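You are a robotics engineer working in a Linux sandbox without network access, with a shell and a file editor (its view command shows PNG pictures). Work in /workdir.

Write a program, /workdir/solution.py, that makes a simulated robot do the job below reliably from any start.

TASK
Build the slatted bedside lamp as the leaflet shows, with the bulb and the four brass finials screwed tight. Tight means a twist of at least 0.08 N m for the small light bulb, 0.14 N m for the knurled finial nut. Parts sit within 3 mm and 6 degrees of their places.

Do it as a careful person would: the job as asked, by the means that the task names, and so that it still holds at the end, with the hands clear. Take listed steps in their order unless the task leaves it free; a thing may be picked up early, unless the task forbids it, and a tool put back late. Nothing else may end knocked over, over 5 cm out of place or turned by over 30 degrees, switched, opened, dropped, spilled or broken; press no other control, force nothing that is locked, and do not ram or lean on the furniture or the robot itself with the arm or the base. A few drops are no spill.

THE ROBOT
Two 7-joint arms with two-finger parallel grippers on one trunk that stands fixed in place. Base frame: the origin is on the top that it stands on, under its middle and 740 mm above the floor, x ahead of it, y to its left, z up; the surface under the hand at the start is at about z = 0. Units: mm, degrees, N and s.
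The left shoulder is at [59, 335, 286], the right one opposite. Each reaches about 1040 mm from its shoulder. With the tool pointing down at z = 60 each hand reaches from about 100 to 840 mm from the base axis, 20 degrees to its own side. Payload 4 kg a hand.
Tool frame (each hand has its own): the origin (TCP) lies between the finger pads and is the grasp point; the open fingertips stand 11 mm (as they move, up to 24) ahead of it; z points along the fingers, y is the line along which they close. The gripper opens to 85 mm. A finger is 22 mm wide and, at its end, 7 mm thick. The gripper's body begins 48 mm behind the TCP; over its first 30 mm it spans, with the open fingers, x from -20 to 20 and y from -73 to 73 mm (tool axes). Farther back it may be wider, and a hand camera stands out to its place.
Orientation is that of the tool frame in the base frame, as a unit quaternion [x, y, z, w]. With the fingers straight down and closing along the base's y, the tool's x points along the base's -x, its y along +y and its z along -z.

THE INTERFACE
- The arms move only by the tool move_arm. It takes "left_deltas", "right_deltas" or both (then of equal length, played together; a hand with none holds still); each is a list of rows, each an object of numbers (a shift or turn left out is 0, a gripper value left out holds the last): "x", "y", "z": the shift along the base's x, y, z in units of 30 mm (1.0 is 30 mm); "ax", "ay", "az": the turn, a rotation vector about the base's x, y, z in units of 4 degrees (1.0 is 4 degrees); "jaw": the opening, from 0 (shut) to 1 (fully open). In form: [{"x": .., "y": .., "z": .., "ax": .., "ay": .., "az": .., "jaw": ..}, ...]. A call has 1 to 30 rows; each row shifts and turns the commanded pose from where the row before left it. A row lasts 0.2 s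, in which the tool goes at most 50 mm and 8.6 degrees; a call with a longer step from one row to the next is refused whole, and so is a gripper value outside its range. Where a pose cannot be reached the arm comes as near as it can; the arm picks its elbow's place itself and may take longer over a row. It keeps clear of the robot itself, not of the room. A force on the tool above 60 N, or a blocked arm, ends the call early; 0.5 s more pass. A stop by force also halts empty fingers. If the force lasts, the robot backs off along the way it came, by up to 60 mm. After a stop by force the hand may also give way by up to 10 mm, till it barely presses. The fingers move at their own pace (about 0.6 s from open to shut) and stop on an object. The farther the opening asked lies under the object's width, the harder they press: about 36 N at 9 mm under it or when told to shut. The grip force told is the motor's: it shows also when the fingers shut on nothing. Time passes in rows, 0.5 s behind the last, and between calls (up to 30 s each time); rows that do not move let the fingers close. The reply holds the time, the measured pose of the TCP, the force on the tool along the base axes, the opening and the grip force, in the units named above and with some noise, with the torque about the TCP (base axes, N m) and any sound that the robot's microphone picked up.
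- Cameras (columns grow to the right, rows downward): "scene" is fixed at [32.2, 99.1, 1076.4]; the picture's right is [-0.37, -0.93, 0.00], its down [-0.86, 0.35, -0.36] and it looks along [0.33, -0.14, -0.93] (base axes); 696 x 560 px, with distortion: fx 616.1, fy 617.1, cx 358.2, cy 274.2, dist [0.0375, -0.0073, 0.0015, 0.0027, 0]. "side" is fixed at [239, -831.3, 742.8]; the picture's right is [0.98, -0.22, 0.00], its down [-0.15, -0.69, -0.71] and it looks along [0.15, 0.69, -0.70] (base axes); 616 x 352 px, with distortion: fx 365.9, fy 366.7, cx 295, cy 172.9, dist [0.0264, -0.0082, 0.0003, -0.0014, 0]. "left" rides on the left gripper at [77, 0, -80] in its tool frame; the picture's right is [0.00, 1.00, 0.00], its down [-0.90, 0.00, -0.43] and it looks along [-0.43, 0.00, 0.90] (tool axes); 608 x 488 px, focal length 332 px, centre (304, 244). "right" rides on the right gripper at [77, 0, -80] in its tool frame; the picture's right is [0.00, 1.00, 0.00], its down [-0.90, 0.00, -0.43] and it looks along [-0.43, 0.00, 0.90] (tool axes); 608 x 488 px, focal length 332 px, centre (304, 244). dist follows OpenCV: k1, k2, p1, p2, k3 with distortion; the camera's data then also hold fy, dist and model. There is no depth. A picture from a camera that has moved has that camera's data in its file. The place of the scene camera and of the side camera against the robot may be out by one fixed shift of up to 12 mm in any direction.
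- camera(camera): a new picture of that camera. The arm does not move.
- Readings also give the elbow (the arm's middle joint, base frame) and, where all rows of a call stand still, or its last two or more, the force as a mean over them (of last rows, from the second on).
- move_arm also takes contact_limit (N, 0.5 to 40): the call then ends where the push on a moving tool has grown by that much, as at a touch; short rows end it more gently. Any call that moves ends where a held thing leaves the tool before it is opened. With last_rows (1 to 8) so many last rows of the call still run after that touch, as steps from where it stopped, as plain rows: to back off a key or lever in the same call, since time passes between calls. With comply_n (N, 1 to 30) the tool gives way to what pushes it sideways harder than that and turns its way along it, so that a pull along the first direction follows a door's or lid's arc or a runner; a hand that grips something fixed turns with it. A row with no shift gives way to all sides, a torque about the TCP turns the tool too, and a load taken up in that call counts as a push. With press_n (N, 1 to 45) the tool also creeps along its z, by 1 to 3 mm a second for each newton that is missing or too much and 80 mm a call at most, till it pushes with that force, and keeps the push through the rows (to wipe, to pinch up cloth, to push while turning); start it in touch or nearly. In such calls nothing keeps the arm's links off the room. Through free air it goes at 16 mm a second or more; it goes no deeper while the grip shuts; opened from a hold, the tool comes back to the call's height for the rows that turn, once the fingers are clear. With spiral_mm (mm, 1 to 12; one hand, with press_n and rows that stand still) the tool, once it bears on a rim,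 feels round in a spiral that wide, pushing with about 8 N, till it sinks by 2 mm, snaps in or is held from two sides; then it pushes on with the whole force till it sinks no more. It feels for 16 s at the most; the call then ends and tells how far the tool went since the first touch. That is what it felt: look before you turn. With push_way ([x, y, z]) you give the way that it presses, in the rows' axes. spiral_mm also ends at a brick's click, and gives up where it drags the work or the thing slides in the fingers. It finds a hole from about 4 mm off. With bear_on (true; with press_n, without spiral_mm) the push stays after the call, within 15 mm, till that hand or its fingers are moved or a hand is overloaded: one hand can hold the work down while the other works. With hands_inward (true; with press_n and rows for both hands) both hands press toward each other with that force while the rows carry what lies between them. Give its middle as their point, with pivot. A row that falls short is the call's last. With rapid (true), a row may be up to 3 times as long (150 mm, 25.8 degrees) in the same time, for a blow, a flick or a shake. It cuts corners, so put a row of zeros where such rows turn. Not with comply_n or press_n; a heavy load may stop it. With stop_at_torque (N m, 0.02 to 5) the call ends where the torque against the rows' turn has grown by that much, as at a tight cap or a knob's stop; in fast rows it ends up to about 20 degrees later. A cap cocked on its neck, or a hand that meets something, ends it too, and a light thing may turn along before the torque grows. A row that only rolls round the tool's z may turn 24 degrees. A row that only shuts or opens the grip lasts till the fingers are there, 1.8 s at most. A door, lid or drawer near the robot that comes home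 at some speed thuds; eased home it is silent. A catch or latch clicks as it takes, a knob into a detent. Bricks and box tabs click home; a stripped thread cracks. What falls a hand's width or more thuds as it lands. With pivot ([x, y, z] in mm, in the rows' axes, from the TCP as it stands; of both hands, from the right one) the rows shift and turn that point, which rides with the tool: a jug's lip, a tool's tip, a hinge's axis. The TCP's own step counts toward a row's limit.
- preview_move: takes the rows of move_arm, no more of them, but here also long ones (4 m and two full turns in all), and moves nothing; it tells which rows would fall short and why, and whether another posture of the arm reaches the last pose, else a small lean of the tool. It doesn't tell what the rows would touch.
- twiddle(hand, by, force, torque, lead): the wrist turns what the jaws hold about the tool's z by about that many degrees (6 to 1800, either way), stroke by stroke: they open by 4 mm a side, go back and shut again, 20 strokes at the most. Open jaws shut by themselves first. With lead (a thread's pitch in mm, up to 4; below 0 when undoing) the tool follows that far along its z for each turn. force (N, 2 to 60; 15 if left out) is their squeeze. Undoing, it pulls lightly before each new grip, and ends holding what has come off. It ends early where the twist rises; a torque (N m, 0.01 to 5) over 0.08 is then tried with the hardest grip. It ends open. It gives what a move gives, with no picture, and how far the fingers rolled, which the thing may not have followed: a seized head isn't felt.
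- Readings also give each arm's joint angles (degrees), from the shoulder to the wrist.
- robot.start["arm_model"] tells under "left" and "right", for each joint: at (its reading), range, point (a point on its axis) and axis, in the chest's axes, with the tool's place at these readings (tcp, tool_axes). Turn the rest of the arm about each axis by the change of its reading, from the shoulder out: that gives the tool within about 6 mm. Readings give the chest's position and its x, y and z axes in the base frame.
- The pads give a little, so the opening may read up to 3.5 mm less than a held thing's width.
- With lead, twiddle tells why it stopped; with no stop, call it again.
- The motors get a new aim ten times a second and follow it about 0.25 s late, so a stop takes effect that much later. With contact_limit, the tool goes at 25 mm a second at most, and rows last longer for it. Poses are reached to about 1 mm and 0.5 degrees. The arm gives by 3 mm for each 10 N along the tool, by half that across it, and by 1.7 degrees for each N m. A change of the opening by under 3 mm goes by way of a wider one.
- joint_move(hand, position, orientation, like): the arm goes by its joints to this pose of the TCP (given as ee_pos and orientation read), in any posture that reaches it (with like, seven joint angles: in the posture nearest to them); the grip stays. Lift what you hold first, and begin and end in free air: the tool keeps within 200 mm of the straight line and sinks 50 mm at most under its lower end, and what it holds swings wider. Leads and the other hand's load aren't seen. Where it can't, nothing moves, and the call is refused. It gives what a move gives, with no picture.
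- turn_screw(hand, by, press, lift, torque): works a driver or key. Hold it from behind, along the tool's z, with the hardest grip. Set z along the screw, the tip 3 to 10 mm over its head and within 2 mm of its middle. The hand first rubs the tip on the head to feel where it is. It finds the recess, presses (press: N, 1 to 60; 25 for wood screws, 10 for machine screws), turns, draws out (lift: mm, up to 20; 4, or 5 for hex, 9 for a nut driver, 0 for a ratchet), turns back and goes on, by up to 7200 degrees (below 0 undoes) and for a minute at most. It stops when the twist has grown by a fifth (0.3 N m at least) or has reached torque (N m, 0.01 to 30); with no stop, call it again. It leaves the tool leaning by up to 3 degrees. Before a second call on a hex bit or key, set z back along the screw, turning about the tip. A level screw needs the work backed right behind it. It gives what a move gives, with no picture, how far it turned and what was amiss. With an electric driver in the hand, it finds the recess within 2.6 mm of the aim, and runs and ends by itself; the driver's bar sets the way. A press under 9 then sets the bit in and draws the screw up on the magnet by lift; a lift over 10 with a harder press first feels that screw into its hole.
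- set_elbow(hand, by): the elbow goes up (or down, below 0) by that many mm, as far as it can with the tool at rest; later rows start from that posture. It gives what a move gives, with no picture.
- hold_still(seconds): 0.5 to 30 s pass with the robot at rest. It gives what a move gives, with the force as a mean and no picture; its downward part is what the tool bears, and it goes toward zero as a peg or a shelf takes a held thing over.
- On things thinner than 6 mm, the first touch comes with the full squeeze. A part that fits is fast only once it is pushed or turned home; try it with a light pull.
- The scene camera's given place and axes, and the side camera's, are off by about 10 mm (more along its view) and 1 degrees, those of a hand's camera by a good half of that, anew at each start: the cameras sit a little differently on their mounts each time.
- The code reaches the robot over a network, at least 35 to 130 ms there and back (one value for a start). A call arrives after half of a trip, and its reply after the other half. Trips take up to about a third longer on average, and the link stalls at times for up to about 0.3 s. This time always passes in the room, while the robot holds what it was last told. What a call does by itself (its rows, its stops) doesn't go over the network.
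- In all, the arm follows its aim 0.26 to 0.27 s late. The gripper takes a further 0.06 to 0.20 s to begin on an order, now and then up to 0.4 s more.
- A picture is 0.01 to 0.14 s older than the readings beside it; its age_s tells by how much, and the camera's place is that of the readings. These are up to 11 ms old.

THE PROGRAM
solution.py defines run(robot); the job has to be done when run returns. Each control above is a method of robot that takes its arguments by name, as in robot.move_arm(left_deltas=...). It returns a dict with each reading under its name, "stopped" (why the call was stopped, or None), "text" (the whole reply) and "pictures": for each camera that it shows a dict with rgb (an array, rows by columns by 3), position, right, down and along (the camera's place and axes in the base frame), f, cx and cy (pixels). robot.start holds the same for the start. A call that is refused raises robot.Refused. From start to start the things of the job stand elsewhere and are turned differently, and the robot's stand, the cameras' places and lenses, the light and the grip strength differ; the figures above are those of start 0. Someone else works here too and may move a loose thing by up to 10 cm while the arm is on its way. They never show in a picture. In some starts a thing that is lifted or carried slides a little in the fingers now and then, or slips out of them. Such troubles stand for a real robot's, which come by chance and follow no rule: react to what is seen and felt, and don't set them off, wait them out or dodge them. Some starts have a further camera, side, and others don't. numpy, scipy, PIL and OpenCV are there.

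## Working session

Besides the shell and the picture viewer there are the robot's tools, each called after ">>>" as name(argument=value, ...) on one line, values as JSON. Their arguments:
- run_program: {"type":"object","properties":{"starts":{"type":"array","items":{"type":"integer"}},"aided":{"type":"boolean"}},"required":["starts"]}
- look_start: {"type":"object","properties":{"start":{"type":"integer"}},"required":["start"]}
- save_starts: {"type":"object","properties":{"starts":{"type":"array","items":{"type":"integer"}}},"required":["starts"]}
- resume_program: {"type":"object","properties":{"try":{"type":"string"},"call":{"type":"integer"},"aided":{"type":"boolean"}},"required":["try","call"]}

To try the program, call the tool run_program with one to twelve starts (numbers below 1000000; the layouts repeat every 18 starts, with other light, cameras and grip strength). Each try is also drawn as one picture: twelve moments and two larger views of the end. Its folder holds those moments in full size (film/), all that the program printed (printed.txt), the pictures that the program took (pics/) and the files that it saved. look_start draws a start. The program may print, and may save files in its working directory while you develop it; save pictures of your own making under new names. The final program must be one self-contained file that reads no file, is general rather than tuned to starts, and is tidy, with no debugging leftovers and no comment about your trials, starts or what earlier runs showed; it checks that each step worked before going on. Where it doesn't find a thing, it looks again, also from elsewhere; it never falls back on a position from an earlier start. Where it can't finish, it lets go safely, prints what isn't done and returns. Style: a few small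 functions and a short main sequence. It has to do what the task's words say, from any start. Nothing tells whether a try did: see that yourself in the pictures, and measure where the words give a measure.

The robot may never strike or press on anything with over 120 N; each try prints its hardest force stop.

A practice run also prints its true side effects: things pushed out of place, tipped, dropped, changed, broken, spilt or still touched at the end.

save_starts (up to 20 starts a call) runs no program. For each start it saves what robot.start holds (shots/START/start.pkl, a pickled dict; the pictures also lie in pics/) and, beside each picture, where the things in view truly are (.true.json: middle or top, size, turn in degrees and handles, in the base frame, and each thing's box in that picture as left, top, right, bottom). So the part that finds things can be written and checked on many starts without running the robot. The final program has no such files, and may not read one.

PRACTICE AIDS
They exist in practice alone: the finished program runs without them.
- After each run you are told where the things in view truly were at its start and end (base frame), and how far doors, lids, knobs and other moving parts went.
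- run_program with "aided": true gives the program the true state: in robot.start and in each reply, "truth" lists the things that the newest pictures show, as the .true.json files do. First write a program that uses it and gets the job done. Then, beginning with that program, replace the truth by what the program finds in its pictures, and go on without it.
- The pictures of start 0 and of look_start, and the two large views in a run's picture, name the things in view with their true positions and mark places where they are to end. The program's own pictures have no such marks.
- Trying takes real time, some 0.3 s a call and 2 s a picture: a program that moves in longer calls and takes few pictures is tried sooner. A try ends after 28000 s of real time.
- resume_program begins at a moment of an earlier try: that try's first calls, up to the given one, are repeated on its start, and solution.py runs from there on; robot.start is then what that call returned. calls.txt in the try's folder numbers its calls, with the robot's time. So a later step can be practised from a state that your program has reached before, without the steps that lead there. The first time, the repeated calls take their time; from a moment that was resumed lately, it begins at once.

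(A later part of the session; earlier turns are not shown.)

```bash
cd /workdir && wc -l lamp.py && sed -n 1,420p lamp.py
```

```text
1017 lamp.py
"""Builds the slatted bedside lamp.  Units: mm, degrees, N."""
import functools
import itertools
import re
from dataclasses import dataclass

import cv2
import numpy as np
from scipy.optimize import least_squares
from scipy.spatial.transform import Rotation as Rot


class Trouble(Exception):
    """A step did not go as it should."""


def log(*a):
    pass
log.time = 0

# ---------------------------------------------------------------- geometry

def wrap(angle, period=360):
    return (angle + period / 2) % period - period / 2


def norm(v):
    return np.linalg.norm(v, axis=-1)


def bearing(v):
    return np.degrees(np.arctan2(v[1], v[0]))


def spin(yaw):
    return Rot.from_euler("z", yaw, degrees=True)


def down(yaw, pitch=0):
    """The tool pointing down; a negative pitch raises its camera's side."""
    return spin(yaw) * Rot.from_euler("y", 180 - pitch, degrees=True)


class Pose:
    """A rigid motion: call it on points, chain it with *."""

    def __init__(self, pos=(0, 0, 0), rot=Rot.identity()):
        self.pos, self.rot = np.array(pos, float), rot

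    def __call__(self, points):
        return self.rot.apply(np.array(points, float)) + self.pos

    def __mul__(self, other):
        return Pose(self(other.pos), self.rot * other.rot)

    def inv(self):
        return Pose(-self.rot.inv().apply(self.pos), self.rot.inv())

    def at(self, z):
        return Pose([*self.pos[:2], z], self.rot)

    @property
    def yaw(self):
        return bearing(self.rot.apply([0, 1, 0])) - 90

    @property
    def tilt(self):
        """The angle between the z axis and straight down."""
        return np.degrees(np.arccos(np.clip(-self.rot.apply([0, 0, 1])[2], -1, 1)))


X, Y, Z, ROLL, PITCH, YAW = np.eye(6)


def twist(v):
    """The pose for a sum of multiples of X, Y, Z, ROLL, PITCH and YAW."""
    return Pose(v[:3], Rot.from_rotvec(v[3:], degrees=True))


# ---------------------------------------------------------------- the things, as convex solids

def box(x, y, z0, z1):
    return np.array(list(itertools.product((-x, x), (-y, y), (z0, z1))), float)


def lathe(*profile):
    """A solid of revolution from (radius, height) pairs."""
    angles = np.linspace(0, 2 * np.pi, 32, endpoint=False)
    return np.array([(r * np.cos(a), r * np.sin(a), z) for r, z in profile for a in angles])


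def dome(radius, z, height, start=0):
    return [(radius * np.cos(a), z + height * np.sin(a)) for a in np.radians(np.arange(start, 90, 10))]


BASE_TOP, SLAT_HEIGHT, ROD_TOP = 30, 22, 150.3
RODS = np.array([[56, 56, 0], [-56, 56, 0], [-56, -56, 0], [56, -56, 0]], float)
SHAPES = {
    "walnut": [box(75, 8, 0, 21.5)],
    "maple": [box(75, 8, 0, 21.5)],
    "nut": [lathe((9, 0), (10.8, 2.7), (10.8, 12.5), *dome(10.6, 12, 10))],
    "bulb": [lathe((7.3, 20), (19.5, 46), *dome(22.6, 55.5, 22.5, -10)), lathe((4, 0), (7, 4), (7, 20))],
    "sleeve": [lathe((29, 0), (29, 104)), lathe((25.5, 104))],
    "block": [box(25, 25, 0, 24)],
    "base": [box(82, 82, 28.6, 28.6)] + [lathe((3, 30), (3, 149.3), (2.1, ROD_TOP)) + rod for rod in RODS],
    "leaflet": [box(80 - 5 * i, 210, 0, 17.5 * (i + 1)) + [80 + 5 * i, 0, 0] for i in range(15)],
    "robot": [box(60, 50, 0, 900) + [10, 0, 0]] + [lathe((50, 0), (50, 900)) + [60, y, 0] for y in (-330, 330)],
}
SLATS = ("walnut", "maple")
HOLES = [lathe((3.6, 21.5)) + [x, 0, 0] for x in (-56, 56)]
UPRIGHT = Pose()
LYING = {  # how the parts rest when they have fallen over
    "walnut": twist(10.75 * Y + 8 * Z + 90 * ROLL),
    "maple": twist(10.75 * Y + 8 * Z + 90 * ROLL),
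    "nut": twist(-11 * X + 10.8 * Z + 90 * PITCH),
    "bulb": twist(-50 * X + 4 * Z + 71 * PITCH),
    "sleeve": twist(-52 * X + 29 * Z + 90 * PITCH),
}


@dataclass(frozen=True)
class Grip:
    height: float   # of the pads' contact above the part's foot
    ahead: float    # of that contact before the TCP
    back: float     # this far back, the fingertips are just clear of the part
    play: float     # the fingers open this much wider than the part
    squeeze: float  # and are told to close this much under its width


GRIPS = {
    "walnut": Grip(14, 16, 30, 12, 15),
    "maple": Grip(14, 16, 30, 12, 15),
    "nut": Grip(10, 17.5, 30, 14, 15),
    "bulb": Grip(55.5, -3, 55, 18, 8),
    "sleeve": Grip(88, 12, 38, 18, 8),
}


@dataclass(eq=False)
class Thing:
    kind: str
    pose: Pose           # of the spot that it rests on
    lying: bool = False
    quality: float = 0   # of the best sighting

    @property
    def shape(self):
        return [LYING[self.kind](solid) if self.lying else solid for solid in SHAPES[self.kind]]

    @property
    def width(self):
        return np.ptp(self.shape[0][:, 1])

    @property
    def opening(self):
        return self.width + GRIPS[self.kind].play

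    @property
    def symmetry(self):
        """A turn on the spot that leaves it as it is."""
        return 180 if self.kind in SLATS else 360 if self.lying else 90 if self.kind == "block" else 1


def solids_of(things):
    return [thing.pose(solid) for thing in things for solid in thing.shape]


def filled(*limits):
    """Points that fill a box, at most 6 mm apart."""
    axes = [np.linspace(low, high, 2 + int((high - low) / 6)) for low, high in np.reshape(limits, (3, 2))]
    return np.stack(np.meshgrid(*axes), -1).reshape(-1, 3)


@functools.cache
def hand_points(gap):
    """Points that fill the fingers, the gripper, its camera and the wrist, in the tool's frame."""
    h = gap / 2
    half = np.vstack([filled(-11, 11, h, h + 8, 8, 24), filled(-11, 11, h, h + 14, -13, 8),
                      filled(-14, 14, h, h + 31, -30, -13), filled(-20, 20, h, h + 40, -50, -30),
                      filled(-20, 20, 0, 62 + h / 4, -90, -50), filled(-36, 36, 0, 30, -130, -55),
                      filled(40, 108, 0, 26, -110, -70), filled(-47, 85, 0, 47, -190, -140)])
    return np.vstack([half, half * [1, -1, 1]])


# ---------------------------------------------------------------- seeing

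class View:
    """A hand camera's picture; mount is the error of the camera's given place."""

    def __init__(self, picture, mount):
        axes = np.column_stack([picture[key] for key in ("right", "down", "along")])
        self.given = Pose(picture["position"], Rot.from_matrix(axes))
        self.camera = self.given * twist(mount)
        self.centre, self.f = np.array([picture["cx"], picture["cy"]]), picture["f"]
        self.rgb = cv2.GaussianBlur(picture["rgb"].astype(np.float32), (0, 0), 0.7)

    def project(self, points):
        q = self.camera.inv()(points)
        return q[:, :2] / np.maximum(q[:, 2:], 1) * self.f + self.centre

    def hit(self, pixels, z):
        """Where the rays of some pixels meet the level z."""
        pixels = np.reshape(pixels, (-1, 2))
        rays = self.camera.rot.apply(np.c_[(pixels - self.centre) / self.f, np.ones(len(pixels))])
        return self.camera.pos + rays * (z - self.camera.pos[2]) / np.minimum(rays[:, 2:], -1e-3)

    def shows(self, pixels, last_row=483):
        return ((pixels > 4) & (pixels < [2 * self.centre[0] - 5, last_row])).all(-1)


def sample(image, pixels):
    pixels = pixels.reshape(-1, *pixels.shape[-2:]).astype(np.float32)
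    return cv2.remap(image, pixels, None, cv2.INTER_CUBIC, borderMode=cv2.BORDER_REPLICATE)


def colours(view):
    """Masks of the materials, judged against the grey table."""
    r, g, b = np.moveaxis(np.log(view.rgb + 8), 2, 0)
    image = np.dstack([g, r - g, g - b])
    pixels = image[:280:3, ::3].reshape(-1, 3)
    grey = pixels[(pixels[:, 0] > 4.3) & (norm(pixels[:, 1:] - [-0.05, 0]) < 0.15)]
    light, red, yellow = np.moveaxis(image - np.median(grey if len(grey) else pixels, 0), 2, 0)
    return {"brass": yellow > 0.5, "white": (light > 0.22) & (yellow < 0.13),
            "oak": (light > 0.1) & (yellow > 0.13) & (red > 0.05),
            "brown": (red > 0.17) & (light < 0.05) & (yellow < 0.45)}


def holes(view):
    """The middles of the dark spots that are about as big as a slat's hole."""
    grey = view.rgb.mean(2)
    size = int(14 * view.f / (view.camera.pos[2] - SLAT_HEIGHT)) | 1
    disc = cv2.getStructuringElement(cv2.MORPH_ELLIPSE, (size, size))
    dark = 1 - grey / (5 + cv2.morphologyEx(grey, cv2.MORPH_CLOSE, disc))
    _, labels, stats, middles = cv2.connectedComponentsWithStats((dark > 0.3).astype(np.uint8))
    found = []
    for i, (x, y, w, h, area) in enumerate(stats):
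        if area > max(5, 0.55 * w * h) and max(w, h) < min(size, 2.5 * min(w, h)) and min(x, y) > 1 and view.shows(middles[i]):
            window = np.s_[y - 1:y + h + 1, x - 1:x + w + 1]
            m = cv2.moments(np.clip(dark[window] - 0.15, 0, 0.4) * cv2.dilate(np.uint8(labels[window] == i), None))
            found.append((x - 1 + m["m10"] / m["m00"], y - 1 + m["m01"] / m["m00"]))
    return np.reshape(found, (-1, 2))


def hole_pairs(view, slack):
    """Pairs of holes, 112 mm apart, with a plain narrow strip between them."""
    pixels = holes(view)
    points = view.hit(pixels, 21.5)
    for i, j in itertools.combinations(range(len(points)), 2):
        if abs(norm(points[i] - points[j]) - 112) < slack:
            line = np.linspace(points[i], points[j], 24)[3:-3]
            aside = np.cross(points[i] - points[j], [0, 0, 0.2])
            top, *sides = (np.log(sample(view.rgb, view.project(line + k * aside))[0].clip(0) + 10) for k in (0, 1, -1))
            if np.percentile(norm(top - np.median(top, 0)), 80) < 0.2 < min(np.median(norm(top - s)) for s in sides):
                yield pixels[[i, j]]


def calibrate(views):
    """The mount error with which the views of one camera agree on the slats' holes."""
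    seen = [(view, pair) for view in views for pair in hole_pairs(view, 8)]

    def places(mount):
        for view in views:
            view.camera = view.given * twist(mount)
        return np.reshape([view.hit(pair, 21.5)[:, :2] for view, pair in seen], (-1, 2))

    def errors(mount, i, j):
        p = places(mount)
        return np.r_[(p[i] - p[j]).ravel(), norm(p[::2] - p[1::2]) - 112, mount / [50, 50, 50, 5, 5, 5]]

    mount = np.zeros(6)
    for gate in (30, 12, 3):
        ends = places(mount)
        middles = np.repeat(ends[::2] + ends[1::2], 2, axis=0) / 2
        same = np.triu(np.maximum(norm(ends[:, None] - ends), norm(middles[:, None] - middles)) < gate, 1)
        mount = least_squares(errors, mount, loss="cauchy", f_scale=gate / 6, args=np.nonzero(same)).x
    log("mount", mount, same.sum(), np.median(np.abs(errors(mount, *np.nonzero(same)))))
    places(mount)
    return mount


def outline(view, solids, hiding=()):
    """Points along the visible silhouettes of some solids, with their normals in the picture."""
    everything = [*solids, *hiding]
    hulls = [solid[cv2.convexHull(np.float32(view.project(solid)), returnPoints=False).ravel()] for solid in everything]
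    polygons = [np.float32(view.project(hull)) for hull in hulls]
    points, normals = [], []
    for hull, polygon in zip(hulls[:len(solids)], polygons):
        sides = np.roll(polygon, -1, 0) - polygon
        ends = np.r_[0, np.cumsum(norm(sides))]
        at = np.linspace(0, ends[-1], int(np.clip(ends[-1] / 4, 60, 400)), endpoint=False)
        side = sides[np.searchsorted(ends[:-1], at, "right") - 1]
        line = np.column_stack([np.interp(at, ends, np.r_[c, c[0]]) for c in hull.T])
        pixels = view.project(line)
        keep = view.shows(pixels)
        for solid, other in zip(everything, polygons):
            if other is not polygon:
                for i in np.nonzero(keep & (line[:, 2] < solid[:, 2].max() - 1))[0]:
                    keep[i] = cv2.pointPolygonTest(other, tuple(pixels[i]), True) < -2
        points.append(line[keep])
        normals.append(side[keep, ::-1] * [1, -1] / norm(side[keep])[:, None])
    return np.vstack(points), np.vstack(normals)


def fit(view, solids, pose, reaches=(6, 3, 2), free=(X, Y, YAW), hiding=()):
    """Moves solids along their free axes onto the picture's edges.

    Gives the new pose and the share of the outline that lies on an edge."""
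    for reach in reaches:
        points, normals = outline(view, [pose(s) for s in solids], [pose(s) for s in hiding])
        if len(points) < 20:
            return pose, 0
        pixels, offsets = view.project(points), np.arange(-reach - 1, reach + 1.1, 0.25)
        profile = sample(view.rgb, pixels[:, None] + offsets[:, None] * normals[:, None])
        contrast = norm(profile[:, 8:] - profile[:, :-8])
        best = contrast.argmax(1)
        edge = (contrast.max(1) > 15) & (best > 0) & (best < contrast.shape[1] - 1)
        local, normals, axes = pose.inv()(points[edge]), normals[edge], np.array(free)
        found = pixels[edge] + offsets[best[edge] + 4, None] * normals

        def misses(v):
            return ((view.project((pose * twist(v @ axes))(local)) - found) * normals).sum(1)

        change = least_squares(lambda v: np.r_[misses(v), v / 10], np.zeros(len(free)),
                               loss="cauchy", f_scale=reach / 4, ftol=1e-3).x
        tolerance = np.maximum(1, 0.5 * view.f / norm(points[edge] - view.camera.pos))
        score = (np.abs(misses(change)) < tolerance).sum() / len(points)
        pose = pose * twist(change @ axes)
    return pose, score


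def patches(view, mask, z, least, most):
    """Poses of the mask's patches whose area on the level z is in a range."""
    mask = cv2.morphologyEx(np.uint8(mask), cv2.MORPH_OPEN, np.ones((3, 3)))
    for contour in cv2.findContours(mask, cv2.RETR_EXTERNAL, cv2.CHAIN_APPROX_SIMPLE)[0]:
        shape = np.float32(view.hit(contour, z)[:, :2])
        if least < cv2.contourArea(cv2.convexHull(shape)) < most:
            middle, _, yaw = cv2.minAreaRect(shape)
            yield Pose([*middle, 0], spin(yaw))


def share(view, mask, solid):
    """How much of a solid's silhouette the mask fills."""
    inside = cv2.fillConvexPoly(np.zeros(mask.shape, np.uint8), cv2.convexHull(np.int32(view.project(solid))), 1)
    return mask[inside > 0].sum() / max(1, inside.sum())


LOOKS = {  # a thing's colour, the least and greatest area of its patch, and the patch's height if it is upright
    "nut": ("brass", 200, 900, 11),
    "bulb": ("white", 700, 3000, 52),
    "sleeve": ("white", 1200, 14000, 60),
    "block": ("oak", 1200, 4500, 24),
    "base": ("oak", 12000, 45000, 30),
    "walnut": ("brown", 2000, 7000, None),
    "maple": ("white", 2000, 7000, None),
}


def guesses(view, mask, kind, fallen):
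    """The things of one kind that the patches of a mask may be."""
    _, least, most, z = LOOKS[kind]
    if z:
        yield from (Thing(kind, pose) for pose in patches(view, mask, z, least, most))
    if fallen:
        for pose in patches(view, mask, Thing(kind, UPRIGHT, True).width / 2, least, most):
            yield from (Thing(kind, pose * twist(yaw * YAW), True) for yaw in range(0, 360, 45 if kind == "nut" else 90))


def detect(view, fallen=()):
    """The things on the table in a view, each with how well its model fits; only the fallen kinds may be lying."""
    masks = colours(view)
    for pair in hole_pairs(view, 2):
        a, b = view.hit(pair, 21.5)
        pose = Pose((a + b) / 2, spin(bearing(b - a))).at(0)
        for kind in SLATS:
            if share(view, masks[LOOKS[kind][0]], pose(box(50, 6, 21.5, 21.5))) > 0.6:
                yield Thing(kind, pose), fit(view, SHAPES[kind], pose, (2,))[1]
    for kind, (colour, *_) in LOOKS.items():
        for thing in guesses(view, masks[colour], kind, kind in fallen):
            thing.pose, score = fit(view, thing.shape, thing.pose, (3, 2) if kind == "nut" else (14, 8, 4, 2))
            if share(view, masks[colour], thing.pose(thing.shape[0])) > 0.25:
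                yield thing, score


CELL = 3
GRID = np.stack(np.meshgrid(np.arange(-150, 850, CELL), np.arange(-900, 750, CELL), [0], indexing="ij"), -1)[:, :, 0]


def find_leaflet(views):
    """The leaflet is the wide white area behind a straight foot."""
    white, seen = np.zeros((2, *GRID.shape[:2]), np.float32)
    for view in views:
        pixels = view.project(GRID.reshape(-1, 3)).reshape(*white.shape, 2)
        white += view.shows(pixels, 280) * sample(np.float32(colours(view)["white"]), pixels)
        seen += view.shows(pixels, 280)
    window, best = np.mgrid[-40:41, -80:81, :1].reshape(3, -1).T * CELL, (0, Pose([800, 0, 0]))
    for yaw in np.arange(-20, 21, 2):
        x, y, _ = spin(-yaw).apply(window).T
        kernel = np.where((x > 0) & (abs(y) < 205), 1.0, -1.0) * (x > -20) * (x < 50) * (abs(y) < 225)
        score = cv2.filter2D(white / (seen + 0.1), -1, kernel.reshape(81, 161))
        if score.max() > best[0]:
            best = score.max(), Pose(GRID.reshape(-1, 3)[score.argmax()], spin(yaw))
    return Thing("leaflet", best[1])


def find_base(views):
    """The base's pose in the view that shows it best, with its x axis along the grain of the wood."""
    found = [(score * view.shows(view.project(thing.pose(thing.shape[0])), 300).mean() - view.camera.pos[2] / 2000,
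              view, thing.pose) for view in views for thing, score in detect(view) if thing.kind == "base" and score > 0.6]
    if not found:
        raise Trouble("the lamp's base is not in sight")
    _, view, pose = max(found, key=lambda sighting: sighting[0])
    top = np.mgrid[-70:70:1.0, -70:70:1.0, 30:31].reshape(3, -1).T
    wood = sample(view.rgb[..., 2].copy(), view.project(pose(top)).reshape(140, 140, 2))
    along, across = (np.abs(np.diff(wood, axis=axis)).clip(0, 6).mean() for axis in (0, 1))
    log("grain", along, across)
    return pose if along < across else pose * twist(90 * YAW)


class Clearance:
    """Tells how far points are, sideways, from whatever stands as high as they are."""
```

```bash
cd /workdir && sed -n 420,1100p lamp.py
```

```text
    """Tells how far points are, sideways, from whatever stands as high as they are."""

    def __init__(self, solids):
        height = np.zeros(GRID.shape[:2], np.float32)
        for solid in sorted(solids, key=lambda s: s[:, 2].max()):
            cells = np.int32(np.round((solid - GRID[0, 0])[:, 1::-1] / CELL))
            cv2.fillConvexPoly(height, cv2.convexHull(cells), solid[:, 2].max())
        self.layers = np.array([cv2.distanceTransform(np.uint8(height <= z), cv2.DIST_L2, 3) for z in range(0, 280, 6)])

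    def __call__(self, points):
        cells = np.c_[(points[:, 2] - 3) // 6, np.round((points - GRID[0, 0])[:, :2] / CELL)]
        cells = np.clip(cells, 0, np.array(self.layers.shape) - 1).astype(int)
        return CELL * self.layers[tuple(cells.T)].min()


# ---------------------------------------------------------------- moving

CRUISE = 280  # the height at which the hands pass over everything
UPPER_ARM, FOREARM, HAND = 420.8, 314.4, 309.5
STILL = np.zeros(6)


def corner(a, b, opposite):
    """The angle between the sides a and b of a triangle."""
    return np.degrees(np.arccos(np.clip((a * a + b * b - opposite * opposite) / (2 * a * b), -1, 1)))


class Arm:
    def __init__(self, robot, side):
        self.robot, self.side, self.mount = robot, side, np.zeros(6)
        self.sign = 1 if side == "left" else -1
        self.shoulder = np.add(robot.start["chest position"], [59, 335 * self.sign, 0])
        self.part = self.held = None  # the thing in the hand and its pose in the tool's frame
        self.read(robot.start)

    def read(self, reply):
        """Takes in a reply's readings; gives the reason if the call was stopped."""
        self.tool = Pose(reply[f"{self.side}_ee_pos"], Rot.from_quat(reply[f"{self.side}_orientation"]))
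        self.gap = reply[f"{self.side}_grip_width"]
        log.time = reply.get("time", log.time)
        if reply["stopped"] and "changed by as" not in reply["stopped"] or reply.get("sound"): log("    >", (reply["stopped"] or "")[:75], reply.get("sound"), self.tool.pos, self.gap)
        return reply["stopped"]

    def joints(self, tool):
        """The joint angles for a pose with the elbow up; the forearm's own roll is left out."""
        wrist, (_, y, z) = tool([0, 0, -HAND]) - self.shoulder, tool.rot.as_matrix().T
        lean = np.degrees(np.arccos(wrist[2] / norm(wrist))) - corner(UPPER_ARM, norm(wrist), FOREARM)
        elbow = 180 - corner(UPPER_ARM, FOREARM, norm(wrist))
        forearm = Rot.from_euler("yz", [lean + elbow, bearing(wrist)], degrees=True).apply([0, 0, 1])
        hinge = np.cross(forearm, z)
        roll = wrap(180 + self.sign * bearing([hinge @ y, np.cross(hinge, y) @ z]))
        return np.array([-self.sign * bearing(wrist), lean, 0, elbow, 0, np.degrees(np.arccos(forearm @ z)), roll])

    def reaches(self, tool):
        """Whether the tool can get to a pose from the cruising height above it, without the arm meeting the trunk."""
        if norm(np.linspace(self.shoulder, tool([0, 0, -HAND]))[:, :2]).min() < 115:
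            return False
        postures = (self.joints(tool.at(z)) for z in (tool.pos[2], tool.pos[2] + 60, CRUISE))
        return all(19 < q[3] < 142 and q[5] < 112 and abs(q[6]) < 160 for q in postures)

    def check(self, stop, expected=False):
        """Raises Trouble if the held part is gone or a move was stopped unexpectedly."""
        if self.part and (self.gap < self.part.width - 4.5 or "left the tool" in (stop or "")):
            self.part = self.held = None
            raise Trouble("a part slipped out of the fingers")
        if stop and not expected:
            raise Trouble(stop)
        return stop

    def play(self, steps, gap=None, **options):
        """Runs steps of (mm, degrees); gives the reason if a touch that was looked for stopped them."""
        rows = [dict(zip(("x", "y", "z", "ax", "ay", "az"), np.divide(step, [30, 30, 30, 4, 4, 4]).tolist())) for step in steps]
        if gap is not None:
            rows[0]["jaw"] = min(gap / 85, 1)
        return self.check(self.read(self.robot.move_arm(**{f"{self.side}_deltas": rows}, **options)), bool(options))

    def move(self, goal, step=45, **options):
        """Goes straight to a pose."""
        change = np.r_[goal.pos - self.tool.pos, (goal.rot * self.tool.rot.inv()).as_rotvec(degrees=True)]
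        count = min(30, int(max(norm(change[:3]) / step, norm(change[3:]) / 8)) + 1)
        return self.play([change / count] * count, **options)

    def ease(self, goal, force):
        """Goes to a pose in ever shorter stages, which is precise; tells whether a touch stopped it."""
        return any(self.move(goal * twist(-back * Z), 5, contact_limit=force) for back in (17, 8, 3, 0))

    def swing(self, pose):
        """Goes to a pose by the joints; tells whether there was a way."""
        try:
            reply = self.robot.joint_move(hand=self.side, position=pose.pos.tolist(),
                                          orientation=pose.rot.as_quat().tolist(), like=self.joints(pose).tolist())
        except self.robot.Refused:
            log("  refused", pose.pos, pose.tilt)
            return False
        self.check(self.read(reply))
        return True

    def travel(self, goal):
        """Goes to a pose over everything."""
        if self.tool.pos[2] < CRUISE - 10:
            self.move(self.tool.at(CRUISE))
        above, detour = goal.at(max(goal.pos[2], CRUISE)), Pose([430, 200 * self.sign, CRUISE], down(180))
        if not (self.swing(above) or self.swing(detour) and self.swing(above)):
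            raise Trouble("the arm finds no way")
        if goal.pos[2] < CRUISE:
            self.move(goal)
        if norm(self.tool.pos - goal.pos) > 12:
            raise Trouble("the arm fell short")

    def park(self):
        home = Pose([300, 620 * self.sign, 330], down(180 * self.sign))
        if norm(self.tool.pos - home.pos) > 30:
            self.travel(home)

    def grip(self, gap):
        self.play([STILL], gap)

    def clamp(self, thing):
        """Closes the fingers on a part."""
        self.grip(thing.width - GRIPS[thing.kind].squeeze)
        if abs(self.gap - thing.width + 0.5) > 3.5:
            raise Trouble(f"the fingers missed the {thing.kind}")
        self.part = thing

    def release(self, gap=None):
        gap, self.part, self.held = gap or self.part.opening, None, None
        self.grip(gap)

    def foot(self):
        """The height of the held part's foot."""
        return (self.tool * self.held).pos[2]

    def lower(self, z, step=2, force=3):
        """Lowers the held part's foot to a height, or till it touches; gives the height reached."""
        self.move(self.tool.at(self.tool.pos[2] + z - self.foot()), step, contact_limit=force)
        log("  lower", round(z, 1), round(self.foot(), 1))
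        return self.foot()

    def look(self):
        """A picture from the hand's camera, once the arm has settled."""
        self.play([STILL])
        return View(self.robot.camera(camera=self.side)["pictures"][self.side], self.mount)

    def measure(self, view, thing, pose, free):
        """Fits a part that is near the fingers to a picture."""
        if thing.kind in SLATS and not thing.lying:
            return fit(view, HOLES, pose, free=free)
        fingers = [self.tool(box(12, 10, -50, 24) + side * (self.gap / 2 + 9) * Y[:3]) for side in (-1, 1)]
        return fit(view, thing.shape, pose, free=free, hiding=[pose.inv()(finger) for finger in fingers])

    def follow_slide(self, view):
        """Measures how far the held part has slid down or tilted between the pads."""
        lever, pose = np.radians(GRIPS[self.part.kind].height), self.tool * self.held
        free = [Z, PITCH - lever * X, ROLL + lever * Y][:{"nut": 1, "sleeve": 1, "bulb": 3}.get(self.part.kind, 2)]
        fits = [self.measure(view, self.part, pose * twist(v), free) for v in (STILL, *np.multiply(free, 6), *np.multiply(free, -6))]
        found, score = max(fits, key=lambda f: f[1] - norm(f[0].pos - pose.pos) / 50)
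        log("  slide", self.gap, (pose.inv() * found).pos, (pose.inv() * found).rot.as_rotvec(degrees=True), score)
        if score > 0.45:
            self.held = self.tool.inv() * found


# ---------------------------------------------------------------- the table

SURVEY = [(400, 90, 310, 40, -5), (350, 280, 300, 80, 0), (270, 110, 330, 130, -15), (460, 200, 380, 170, -20),
          (320, 300, 290, 190, -5), (370, 250, 300, 280, -10), (330, 450, 360, 210, -15)]  # x, y, z, yaw, pitch


class Table:
    """What is known of the loose things and of the lamp."""

    def __init__(self, robot):
        self.arms = [Arm(robot, side) for side in ("left", "right")]
        self.things, self.fixed, self.failed_grasps = [], [], []
        self.fallen = set()  # the kinds of which one may have fallen over
        self.lamp, self.built = None, []

    def other(self, arm):
        return self.arms[arm is self.arms[0]]

    def survey(self, turn):
        """Looks the whole table over with both hands' cameras; turn varies the views."""
        views = []
        for arm in self.arms:
            self.other(arm).park()
            arm.grip(85)
            for x, y, z, yaw, pitch in SURVEY:
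                arm.travel(Pose([x, y * arm.sign, z], down((yaw + turn) * arm.sign, pitch)))
                views.append(arm.look())
            if not arm.mount.any():
                arm.mount = calibrate(views[-len(SURVEY):])
        self.things, self.fixed = [], self.fixed or [find_leaflet(views), Thing("robot", UPRIGHT)]
        self.lamp = self.lamp or find_base(views)
        for view in views:
            self.note(view)
        log("survey", self.lamp.pos, self.lamp.yaw, len(self.things), " ".join(f"{t.kind[:2]}{'L' * t.lying}{t.pose.pos[:2].round()}" for t in self.things))

    def lamp_solids(self, built):
        return [self.lamp(solid) for solid in SHAPES["base"] + solids_of(built)]

    def is_loose(self, view, thing):
        """Whether a sighting is neither a picture on the leaflet nor a bit of the lamp."""
        x, y, _ = self.fixed[0].pose.inv()(thing.pose.pos)
        pixel = view.project(thing.pose(thing.shape[0])).mean(0)
        hulls = (cv2.convexHull(np.float32(view.project(solid))) for solid in self.lamp_solids(self.built))
        on_lamp = any(cv2.pointPolygonTest(hull, tuple(pixel), True) > -3 for hull in hulls)
        return not (on_lamp or thing.kind == "base" or thing.pose.pos[0] > 800 or (x > 0 and abs(y) < 210))

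    def note(self, view):
        """Takes in what a view shows; gives the things seen in it."""
        seen = []
        for new, score in sorted(detect(view, self.fallen), key=lambda found: 0.2 * found[0].lying - found[1] if found[0].kind in SLATS else -found[1]):
            if score < (0.5 if new.kind == "nut" else 0.7) or not self.is_loose(view, new):
                continue
            thing = next((t for t in self.things if t.kind == new.kind and norm(t.pose.pos - new.pose.pos) < 20), new)
            if thing is new:
                self.things.append(new)
                if self.fallen or self.built: log("  new", new.kind, new.lying, new.pose.pos, score)
            quality = score / norm(view.camera.pos - new.pose.pos)
            if thing not in seen and quality > min(thing.quality, 1 / 300):
                thing.lying, thing.quality = new.lying, quality
                thing.pose = Pose(new.pose.pos, spin(thing.pose.yaw + wrap(new.pose.yaw - thing.pose.yaw, thing.symmetry)))
            seen.append(thing)
        return seen

    def clearance(self, but=None):
        """The room between everything but one loose thing."""
        others = [thing for thing in self.things if thing is not but]
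        return Clearance(solids_of(others + self.fixed) + self.lamp_solids(self.built))

    def lamp_view(self, yaw):
        return Pose(self.lamp.pos + spin(yaw).apply([25, 0, CRUISE]), down(yaw))

    def measure_lamp(self, view):
        """Finds the lamp anew, searching around if it has been moved; tells whether it had stayed put."""
        solids, before = solids_of(self.built), self.lamp
        pose, score = fit(view, SHAPES["base"] + solids, before, (8, 4, 2))
        log("  lamp", pose.pos[:2], round(pose.yaw, 2), round(score, 2))
        if score < 0.45:
            starts = (before * Pose([x, y, 0]) for x, y in itertools.product(range(-100, 101, 25), repeat=2))
            fits = (fit(view, SHAPES["base"], start, (20, 12, 6, 2), hiding=solids) for start in starts)
            pose, score = max(fits, key=lambda found: found[1])
            log("  searched", pose.pos[:2], round(pose.yaw, 2), round(score, 2))
        if score < 0.45:
            raise Trouble("the lamp is not where it was")
        self.lamp = fit(view, SHAPES["base"], pose, (2, 2), hiding=solids)[0]
        return norm(self.lamp.pos - before.pos) < 10


# ---------------------------------------------------------------- picking up and putting down

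def grasp(kind, offset=0, pitch=0):
    """The tool's pose in a part's frame."""
    grip = GRIPS[kind]
    return Pose([offset, 0, grip.height + 7 * abs(np.sin(np.radians(pitch)))], down(0, pitch)) * twist(-grip.ahead * Z)


def holds(thing):
    """The tool's poses that hold a part, relative to the spot that it rests on, each with its offset and pitch."""
    if thing.kind in SLATS:
        frame, step, offsets = UPRIGHT, 180, (0, -10, 10, -30, 30, -50, 50)
    elif thing.lying:
        frame, step, offsets = LYING[thing.kind], 180, (0, -3, 3)
    else:
        frame, step, offsets = UPRIGHT, 15, (0,)
    for yaw, offset, pitch in itertools.product(range(0, 360, step), offsets, (0, -15, 15, -30, 30, -40, 40, -50, -60)):
        hold = frame * twist(yaw * YAW) * grasp(thing.kind, offset, pitch)
        if hold.tilt < 61:
            yield hold, offset, pitch


def hover(tool):
    """The pose from which a grasp is approached."""
    return Pose(tool([0, 0, -50]) + [0, 0, 50], tool.rot)


def margin(room, thing, tool):
    """The room that the hand has on its way to a grasp."""
    points = hand_points(thing.opening)
    swept = np.vstack([tool(points), hover(tool)(points)])
    return room(swept) if swept[:, 2].min() > 2 else 0


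def grasps(table, thing, room, placers=()):
    """The ways to take up a part as (cost, arm, hold, direct); direct ones need no second grasp from the table."""
    for hold, offset, pitch in holds(thing):
        tool = thing.pose * hold
        arms = [arm for arm in table.arms if arm.reaches(tool) and arm.reaches(hover(tool))]
        free = margin(room, thing, tool) if arms else 0
        for arm in arms * int(free >= 3):
            direct = pitch == 0 and abs(offset) <= 10 and (arm in placers or thing.lying)
            failures = sum(a is arm and norm(t([50, 0, -200]) - tool([50, 0, -200])) < 30 for a, t in table.failed_grasps)
            awkward = max(abs(pitch), hold.tilt) + abs(offset) / 3 + abs(arm.joints(tool)[6]) / 50 + norm(tool.pos - arm.shoulder) / 100
            yield 60 * (not direct) + 80 * failures + 2000 / min(free, 25) ** 2 + awkward, arm, hold, direct


def best_grasp(table, things, placers=()):
    """The first of some things that can be taken up, and the safest way to do so."""
    for thing in things:
        options = list(grasps(table, thing, table.clearance(thing), placers))
        if options:
            log("plan", thing.kind + "L" * thing.lying, thing.pose.pos[:2].round(), *(lambda c, a, h, d: (a.side, round((thing.pose * h).yaw), d, round(c), h.pos.round(), round(h.tilt), margin(table.clearance(thing), thing, thing.pose * h)))(*min(options, key=lambda o: o[0])))
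            return thing, *min(options, key=lambda option: option[0])[1:]
    raise Trouble("no suitable part is in sight and in reach")


def still_there(table, arm, thing, hold):
    """Takes a close look at a part and corrects its pose; tells whether the planned grasp still stands."""
    before, lying, view = thing.pose, thing.lying, arm.look()
    seen = thing in table.note(view)
    pose, score = arm.measure(view, thing, thing.pose, (X, Y, YAW) if thing.symmetry > 1 else (X, Y))
    log("  seen", seen, thing.lying, (before.inv() * pose).pos[:2], wrap(pose.yaw - before.yaw), score)
    if score > 0.45:
        thing.pose = pose
    elif not seen:
        table.things.remove(thing)
        return False
    unmoved = thing.lying == lying and norm(thing.pose.pos - before.pos) < 6 and abs(wrap(thing.pose.yaw - before.yaw)) < 10
    return unmoved and margin(table.clearance(thing), thing, thing.pose * hold) >= 2


def approach(table, arm, thing, hold):
    """Brings the open fingers just over a part; if things have been moved, backs off, looks round and gives False."""
    table.other(arm).park()
    arm.grip(thing.opening)
    arm.travel(hover(thing.pose * hold))
    if still_there(table, arm, thing, hold):
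        touched = arm.move(thing.pose * hold * twist(-GRIPS[thing.kind].back * Z), 5, contact_limit=8)
        if not touched and still_there(table, arm, thing, hold):
            return True
    arm.move(arm.tool.at(CRUISE))
    table.note(arm.look())
    return False


def pick(table, arm, thing, hold):
    """Takes up a part and measures how it sits in the fingers; gives False if things have been moved."""
    table.failed_grasps.append((arm, thing.pose * hold))
    if not approach(table, arm, thing, hold):
        return False
    if arm.ease(thing.pose * hold, 8):
        raise Trouble(f"the fingers did not get round the {thing.kind}")
    log("  at", ((thing.pose * hold).inv() * arm.tool).pos)
    arm.clamp(thing)
    yaw = arm.tool.yaw + wrap(180 * round((thing.pose.yaw - arm.tool.yaw) / 180), thing.symmetry)
    centred = Pose(arm.tool(arm.tool.inv()(thing.pose.pos) * [1, 0, 1]), spin(yaw)).at(0)
    pose, score = arm.measure(arm.look(), thing, centred, (X, Y, YAW) if thing.kind in SLATS else (X, Y))
    log("  held", arm.gap, (centred.inv() * pose).pos[:2], wrap(pose.yaw - centred.yaw), score)
    if score < 0.3:
        arm.release()
        raise Trouble(f"the {thing.kind} is not where it should be in the fingers")
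    if thing.lying and thing.kind not in SLATS:  # a round part comes upright as the hand turns
        pose, thing.lying = pose * LYING[thing.kind], False
    arm.held = arm.tool.inv() * pose
    table.things.remove(thing)
    table.failed_grasps.pop()
    arm.move(hover(arm.tool), 20)
    return True


def free_spot(table, arm, takers):
    """A roomy spot on which the arm can put its part down and from which one of the takers can pick it."""
    room, hand, (x, y, _) = table.clearance(), arm.held.inv(), np.ptp(arm.part.shape[0], axis=0) / 2
    points = np.vstack([hand(hand_points(arm.part.opening))[::7], filled(-x, x, -y, y, 0, 0)])
    places = [p for p in itertools.product(range(150, 560, 30), range(-450, 331, 30), [0])
              if room(np.array([p])) > 35 and norm(p - table.lamp.pos) > 170]
    spots = [Pose(place, spin(yaw)) for place in places for yaw in range(0, 360, 45)]
    for spot in sorted(spots, key=lambda spot: norm(spot.pos - arm.tool.pos) / 20 - 2 * min(room(spot(points)), 35)):
        if arm.reaches(spot * hand) and any(t.reaches(spot * grasp(arm.part.kind)) and norm(spot.pos - t.shoulder) > 410 for t in takers):
            log("  aside", spot.pos, spot.yaw, room(spot(points)))
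            return spot
    raise Trouble("there is no free spot on the table")


def set_aside(table, arm, takers):
    """Puts the held part down where one of the takers can pick it."""
    spot = free_spot(table, arm, takers)
    table.other(arm).park()
    arm.travel(spot.at(50) * arm.held.inv())
    arm.follow_slide(arm.look())
    arm.move(spot.at(25) * arm.held.inv(), 5, contact_limit=3)
    arm.lower(-6)
    table.things.append(Thing(arm.part.kind, (arm.tool * arm.held).at(0), arm.part.lying))
    arm.release()
    arm.move(hover(arm.tool), 20)


def hand_over(table, giver):
    """Rights a slat that lay on its side: the other hand takes it by its narrow sides and puts it down."""
    taker, slat = table.other(giver), Thing(giver.part.kind, UPRIGHT)
    giver.travel(Pose([400, 0, 340]) * twist(-45 * giver.sign * ROLL) * twist(180 * YAW) * giver.held.inv())
    upright = twist(8 * Z - 90 * giver.sign * ROLL) * twist(-10.75 * Z)
    hold = grasp(slat.kind, -55)
    taker.grip(slat.opening)
    taker.travel(giver.tool * giver.held * upright * hold * twist(-120 * Z))
    taker.move(giver.tool * giver.held * upright * hold * twist(-40 * Z))
    if taker.ease(giver.tool * giver.held * upright * hold, 8):
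        raise Trouble("the other hand did not get round the slat")
    taker.clamp(slat)
    taker.held = taker.tool.inv() * giver.tool * giver.held * upright
    log("  taken", taker.gap, (hold * taker.held).pos)
    giver.release()
    giver.move(giver.tool * twist(-120 * Z))
    set_aside(table, taker, table.arms)


def make_room(table):
    """Moves away the parts that the growing lamp would put out of the hand's reach."""
    later = Clearance(solids_of(table.fixed) + table.lamp_solids(PARTS))
    for thing in [t for t in table.things if t.kind in GRIPS and norm(t.pose.pos - table.lamp.pos) < 200]:
        if not any(grasps(table, thing, later)) and any(grasps(table, thing, table.clearance(thing))):
            log("make room")
            _, arm, hold, _ = best_grasp(table, [thing])
            if pick(table, arm, thing, hold):
                set_aside(table, arm, table.arms)


def ways_to_place(table, arm, part):
    """The poses of a part's seat, in the lamp's frame, at which an arm can work; the easiest first."""
    def tool(way):
        pose = table.lamp * way * grasp(part.kind)
        return pose.at(max(LOWEST, pose.pos[2]))
    ways = [part.pose * twist(yaw * YAW) for yaw in range(0, 360, max(part.symmetry, 90))]
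    ways = [way for way in ways if arm.reaches(tool(way)) and arm.reaches(table.lamp_view(tool(way).yaw))]
    return sorted(ways, key=lambda way: abs(arm.joints(tool(way))[6]))


def fetch(table, part):
    """Gives an arm that holds a loose part so that it can bring it to its seat."""
    placers = [arm for arm in table.arms if ways_to_place(table, arm, part)]
    for _ in range(8):
        things = [thing for thing in table.things if thing.kind == part.kind]
        things.sort(key=lambda thing: (thing.quality > 0, norm(thing.pose.pos - table.lamp.pos)))
        thing, arm, hold, direct = best_grasp(table, things, placers)
        if not pick(table, arm, thing, hold):
            continue
        if not direct:
            set_aside(table, arm, placers)
        elif thing.lying:
            hand_over(table, arm)
        else:
            return arm
    raise Trouble(f"could not take up a {part.kind}")


# ---------------------------------------------------------------- assembling

LOWEST = 123     # with the TCP any lower over a slat's seat, the hand would meet the sleeve
SHOULDER = 136   # below their threads the rods are thicker
PARTS = [Thing("bulb", Pose([0, 0, 39])), Thing("sleeve", Pose([0, 0, BASE_TOP])),
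         *(Thing(SLATS[layer % 2], twist(90 * layer * YAW) * Pose([0, side, BASE_TOP + layer * SLAT_HEIGHT]))
           for layer in range(5) for side in (-56, 56)),
         *(Thing("nut", Pose(rod).at(BASE_TOP + 5 * SLAT_HEIGHT)) for rod in RODS)]  # in the leaflet's order
WAYS_IN = {"bulb": (56, 47), "sleeve": (36, 30), "nut": (ROD_TOP, 146)}  # the foot's height at the rim and once it is in
THREADS = {"bulb": (2.8, 0.08), "nut": (1, 0.14)}  # the lead and the twist that is tight


def line_up(table, arm, part, rim):
    """Looks at the lamp and the held part, then brings the part just above its way in."""
    arm.move(arm.tool.at(arm.tool.pos[2] + max(0, 165 - arm.foot())), 5, contact_limit=5)
    for _ in range(3):
        ways = ways_to_place(table, arm, part)
        if not ways:
            raise Trouble("the lamp is out of this arm's reach")
        arm.travel(table.lamp_view((table.lamp * ways[0]).yaw))
        view = arm.look()
        if table.measure_lamp(view):
            break
    arm.follow_slide(view)
    log("  before", seat_score(table, view, part))
    goal = table.lamp * ways[0]
    arm.move(goal.at(max(arm.foot() - 50, 175)) * arm.held.inv())
    arm.ease(goal.at(rim + 3) * arm.held.inv(), 4)
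    log("  lined", (goal.inv() * arm.tool * arm.held).pos[:2], (goal.inv() * arm.tool * arm.held).rot.as_rotvec(degrees=True), arm.foot())
    return goal


def wiggle(arm, attempt):
    """Sweeps the held slat to and fro under a light push, so that the rods find its holes."""
    t = np.linspace(0, 2 * np.pi, 11)[:, None]
    sweep, rock = np.r_[spin(70 * attempt).apply([3.5, 0, 0]), 0, 0, 0], 1.2 * (-1) ** attempt * YAW
    arm.play(np.diff(np.sin(t) * sweep + np.sin(2 * t) * rock, axis=0), press_n=3)


def thread_slat(table, arm, part):
    """Threads a slat onto two rods and tells whether it went down; the upper layers press the lower ones home."""
    goal, seat = line_up(table, arm, part, ROD_TOP), part.pose.pos[2]
    floor = max(seat, LOWEST - arm.tool.pos[2] + arm.foot())
    for attempt in range(10):
        threaded = arm.foot() < SHOULDER - 4 or arm.lower(SHOULDER - 6) < SHOULDER - 4
        if threaded and arm.lower(floor - (4 if floor == seat else 0), 4, 8 + attempt) < floor + 1.5 + attempt / 3:
            return True
        if arm.foot() > ROD_TOP - 2:
            arm.move(goal.at(arm.foot()) * arm.held.inv())
        wiggle(arm, attempt)
    return False


def insert(table, arm, part):
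    """Brings a round part down to where it rests in or on its counterpart; tells whether it got there."""
    rim, depth = WAYS_IN[part.kind]
    line_up(table, arm, part, rim)
    if arm.lower(depth - 4) > depth + 2:
        arm.play([STILL] * 3, press_n=5, spiral_mm=3)
        log("  spiral", arm.foot())
    return abs(arm.foot() - depth) < 3


def square_up(arm):
    """Grips an inserted part anew if the fingers are not along its axis."""
    part, pose = arm.part, arm.tool * arm.held
    if arm.tool.tilt > 2:
        log("  square", arm.tool.tilt)
        pose = Pose(pose.pos, spin(pose.yaw))
        arm.release()
        arm.move(pose * grasp(part.kind), 2)
        arm.clamp(part)
        arm.held = arm.tool.inv() * pose


def screw(arm, part):
    """Turns an inserted part till it is well over the twist that is tight, and has gone most of its thread."""
    (lead, tight), rolled = THREADS[part.kind], 0
    travel = WAYS_IN[part.kind][1] - part.pose.pos[2]
    square_up(arm)
    arm.play([STILL] * 3, press_n=5)
    log("  pressed", arm.foot())
    arm.part = None
    for _ in range(6):
        reply = arm.robot.twiddle(hand=arm.side, by=1800, force=15, lead=lead, torque=tight + 0.045)
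        stop, rolled = arm.read(reply) or "", rolled + reply["fingers rolled"]
        log("  twiddle", reply.get("fingers rolled"), round(arm.foot(), 1), arm.gap)
        slipped_at = re.search(r"slip, at about ([\d.]+)", stop)
        holds_fast = "rose to the torque" in stop or slipped_at and float(slipped_at[1]) > tight + 0.02
        if holds_fast and rolled / 360 * lead > travel - 1.5:
            return
    raise Trouble(f"the {part.kind} does not screw home")


def seat_score(table, view, part):
    """How well a view shows a part in its place; a slat may yet hang higher on its rods."""
    others = [solid for solid in table.lamp_solids([p for p in table.built if p is not part])]
    rises = np.arange(0, max(1, 100 - part.pose.pos[2]), 6) if part.kind in SLATS else [0]
    poses = [table.lamp * part.pose * twist(rise * Z) for rise in rises]
    return [round(fit(view, part.shape, pose, (3, 2), hiding=[pose.inv()(solid) for solid in others])[1], 2) for pose in poses]


def mount(table, part):
    arm = fetch(table, part)
    put_in = thread_slat if part.kind in SLATS else insert
    if not any(put_in(table, arm, part) for _ in range(3)):
        raise Trouble(f"the {part.kind} does not go into its place")
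    if part.kind in THREADS:
        screw(arm, part)
    arm.release(part.width + (12 if part.kind in THREADS else 9))
    table.built.append(part)
    arm.move(arm.tool.at(CRUISE))
    arm.move(table.lamp_view(arm.tool.yaw))
    view = arm.look()
    table.measure_lamp(view)
    log("  check", seat_score(table, view, part))


def free_hands(table):
    """Sets down whatever a hand still holds, opens the fingers and lifts them clear."""
    for arm in sorted(table.arms, key=lambda arm: arm.part is not None):
        if arm.part:
            arm.move(arm.tool.at(arm.tool.pos[2] + max(0, 165 - arm.foot())), 5, contact_limit=5)
            set_aside(table, arm, table.arms)
        elif arm.tool.pos[2] < CRUISE - 10:
            arm.grip(arm.gap + 10)
            arm.move(arm.tool.at(CRUISE))


def build_next(table, attempt):
    """One attempt at the next part; it starts with a fresh look at the table unless all has gone well."""
    count = len(table.built)
    try:
        if attempt or not table.lamp:
            free_hands(table)
            table.survey(20 * (attempt % 3) - 10 * (attempt > 0))
        make_room(table)
        mount(table, PARTS[count])
    except Trouble as trouble:
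        log("TROUBLE", trouble)
        table.fallen.add(PARTS[count].kind)
    return len(table.built) > count


def run(robot):
    table = Table(robot)
    for _ in PARTS:
        if not any(build_next(table, attempt) for attempt in range(6)):
            break
    free_hands(table)
    for arm in table.arms:
        arm.park()
    for part in PARTS[len(table.built):]:
        print("Not mounted:", part.kind)
```

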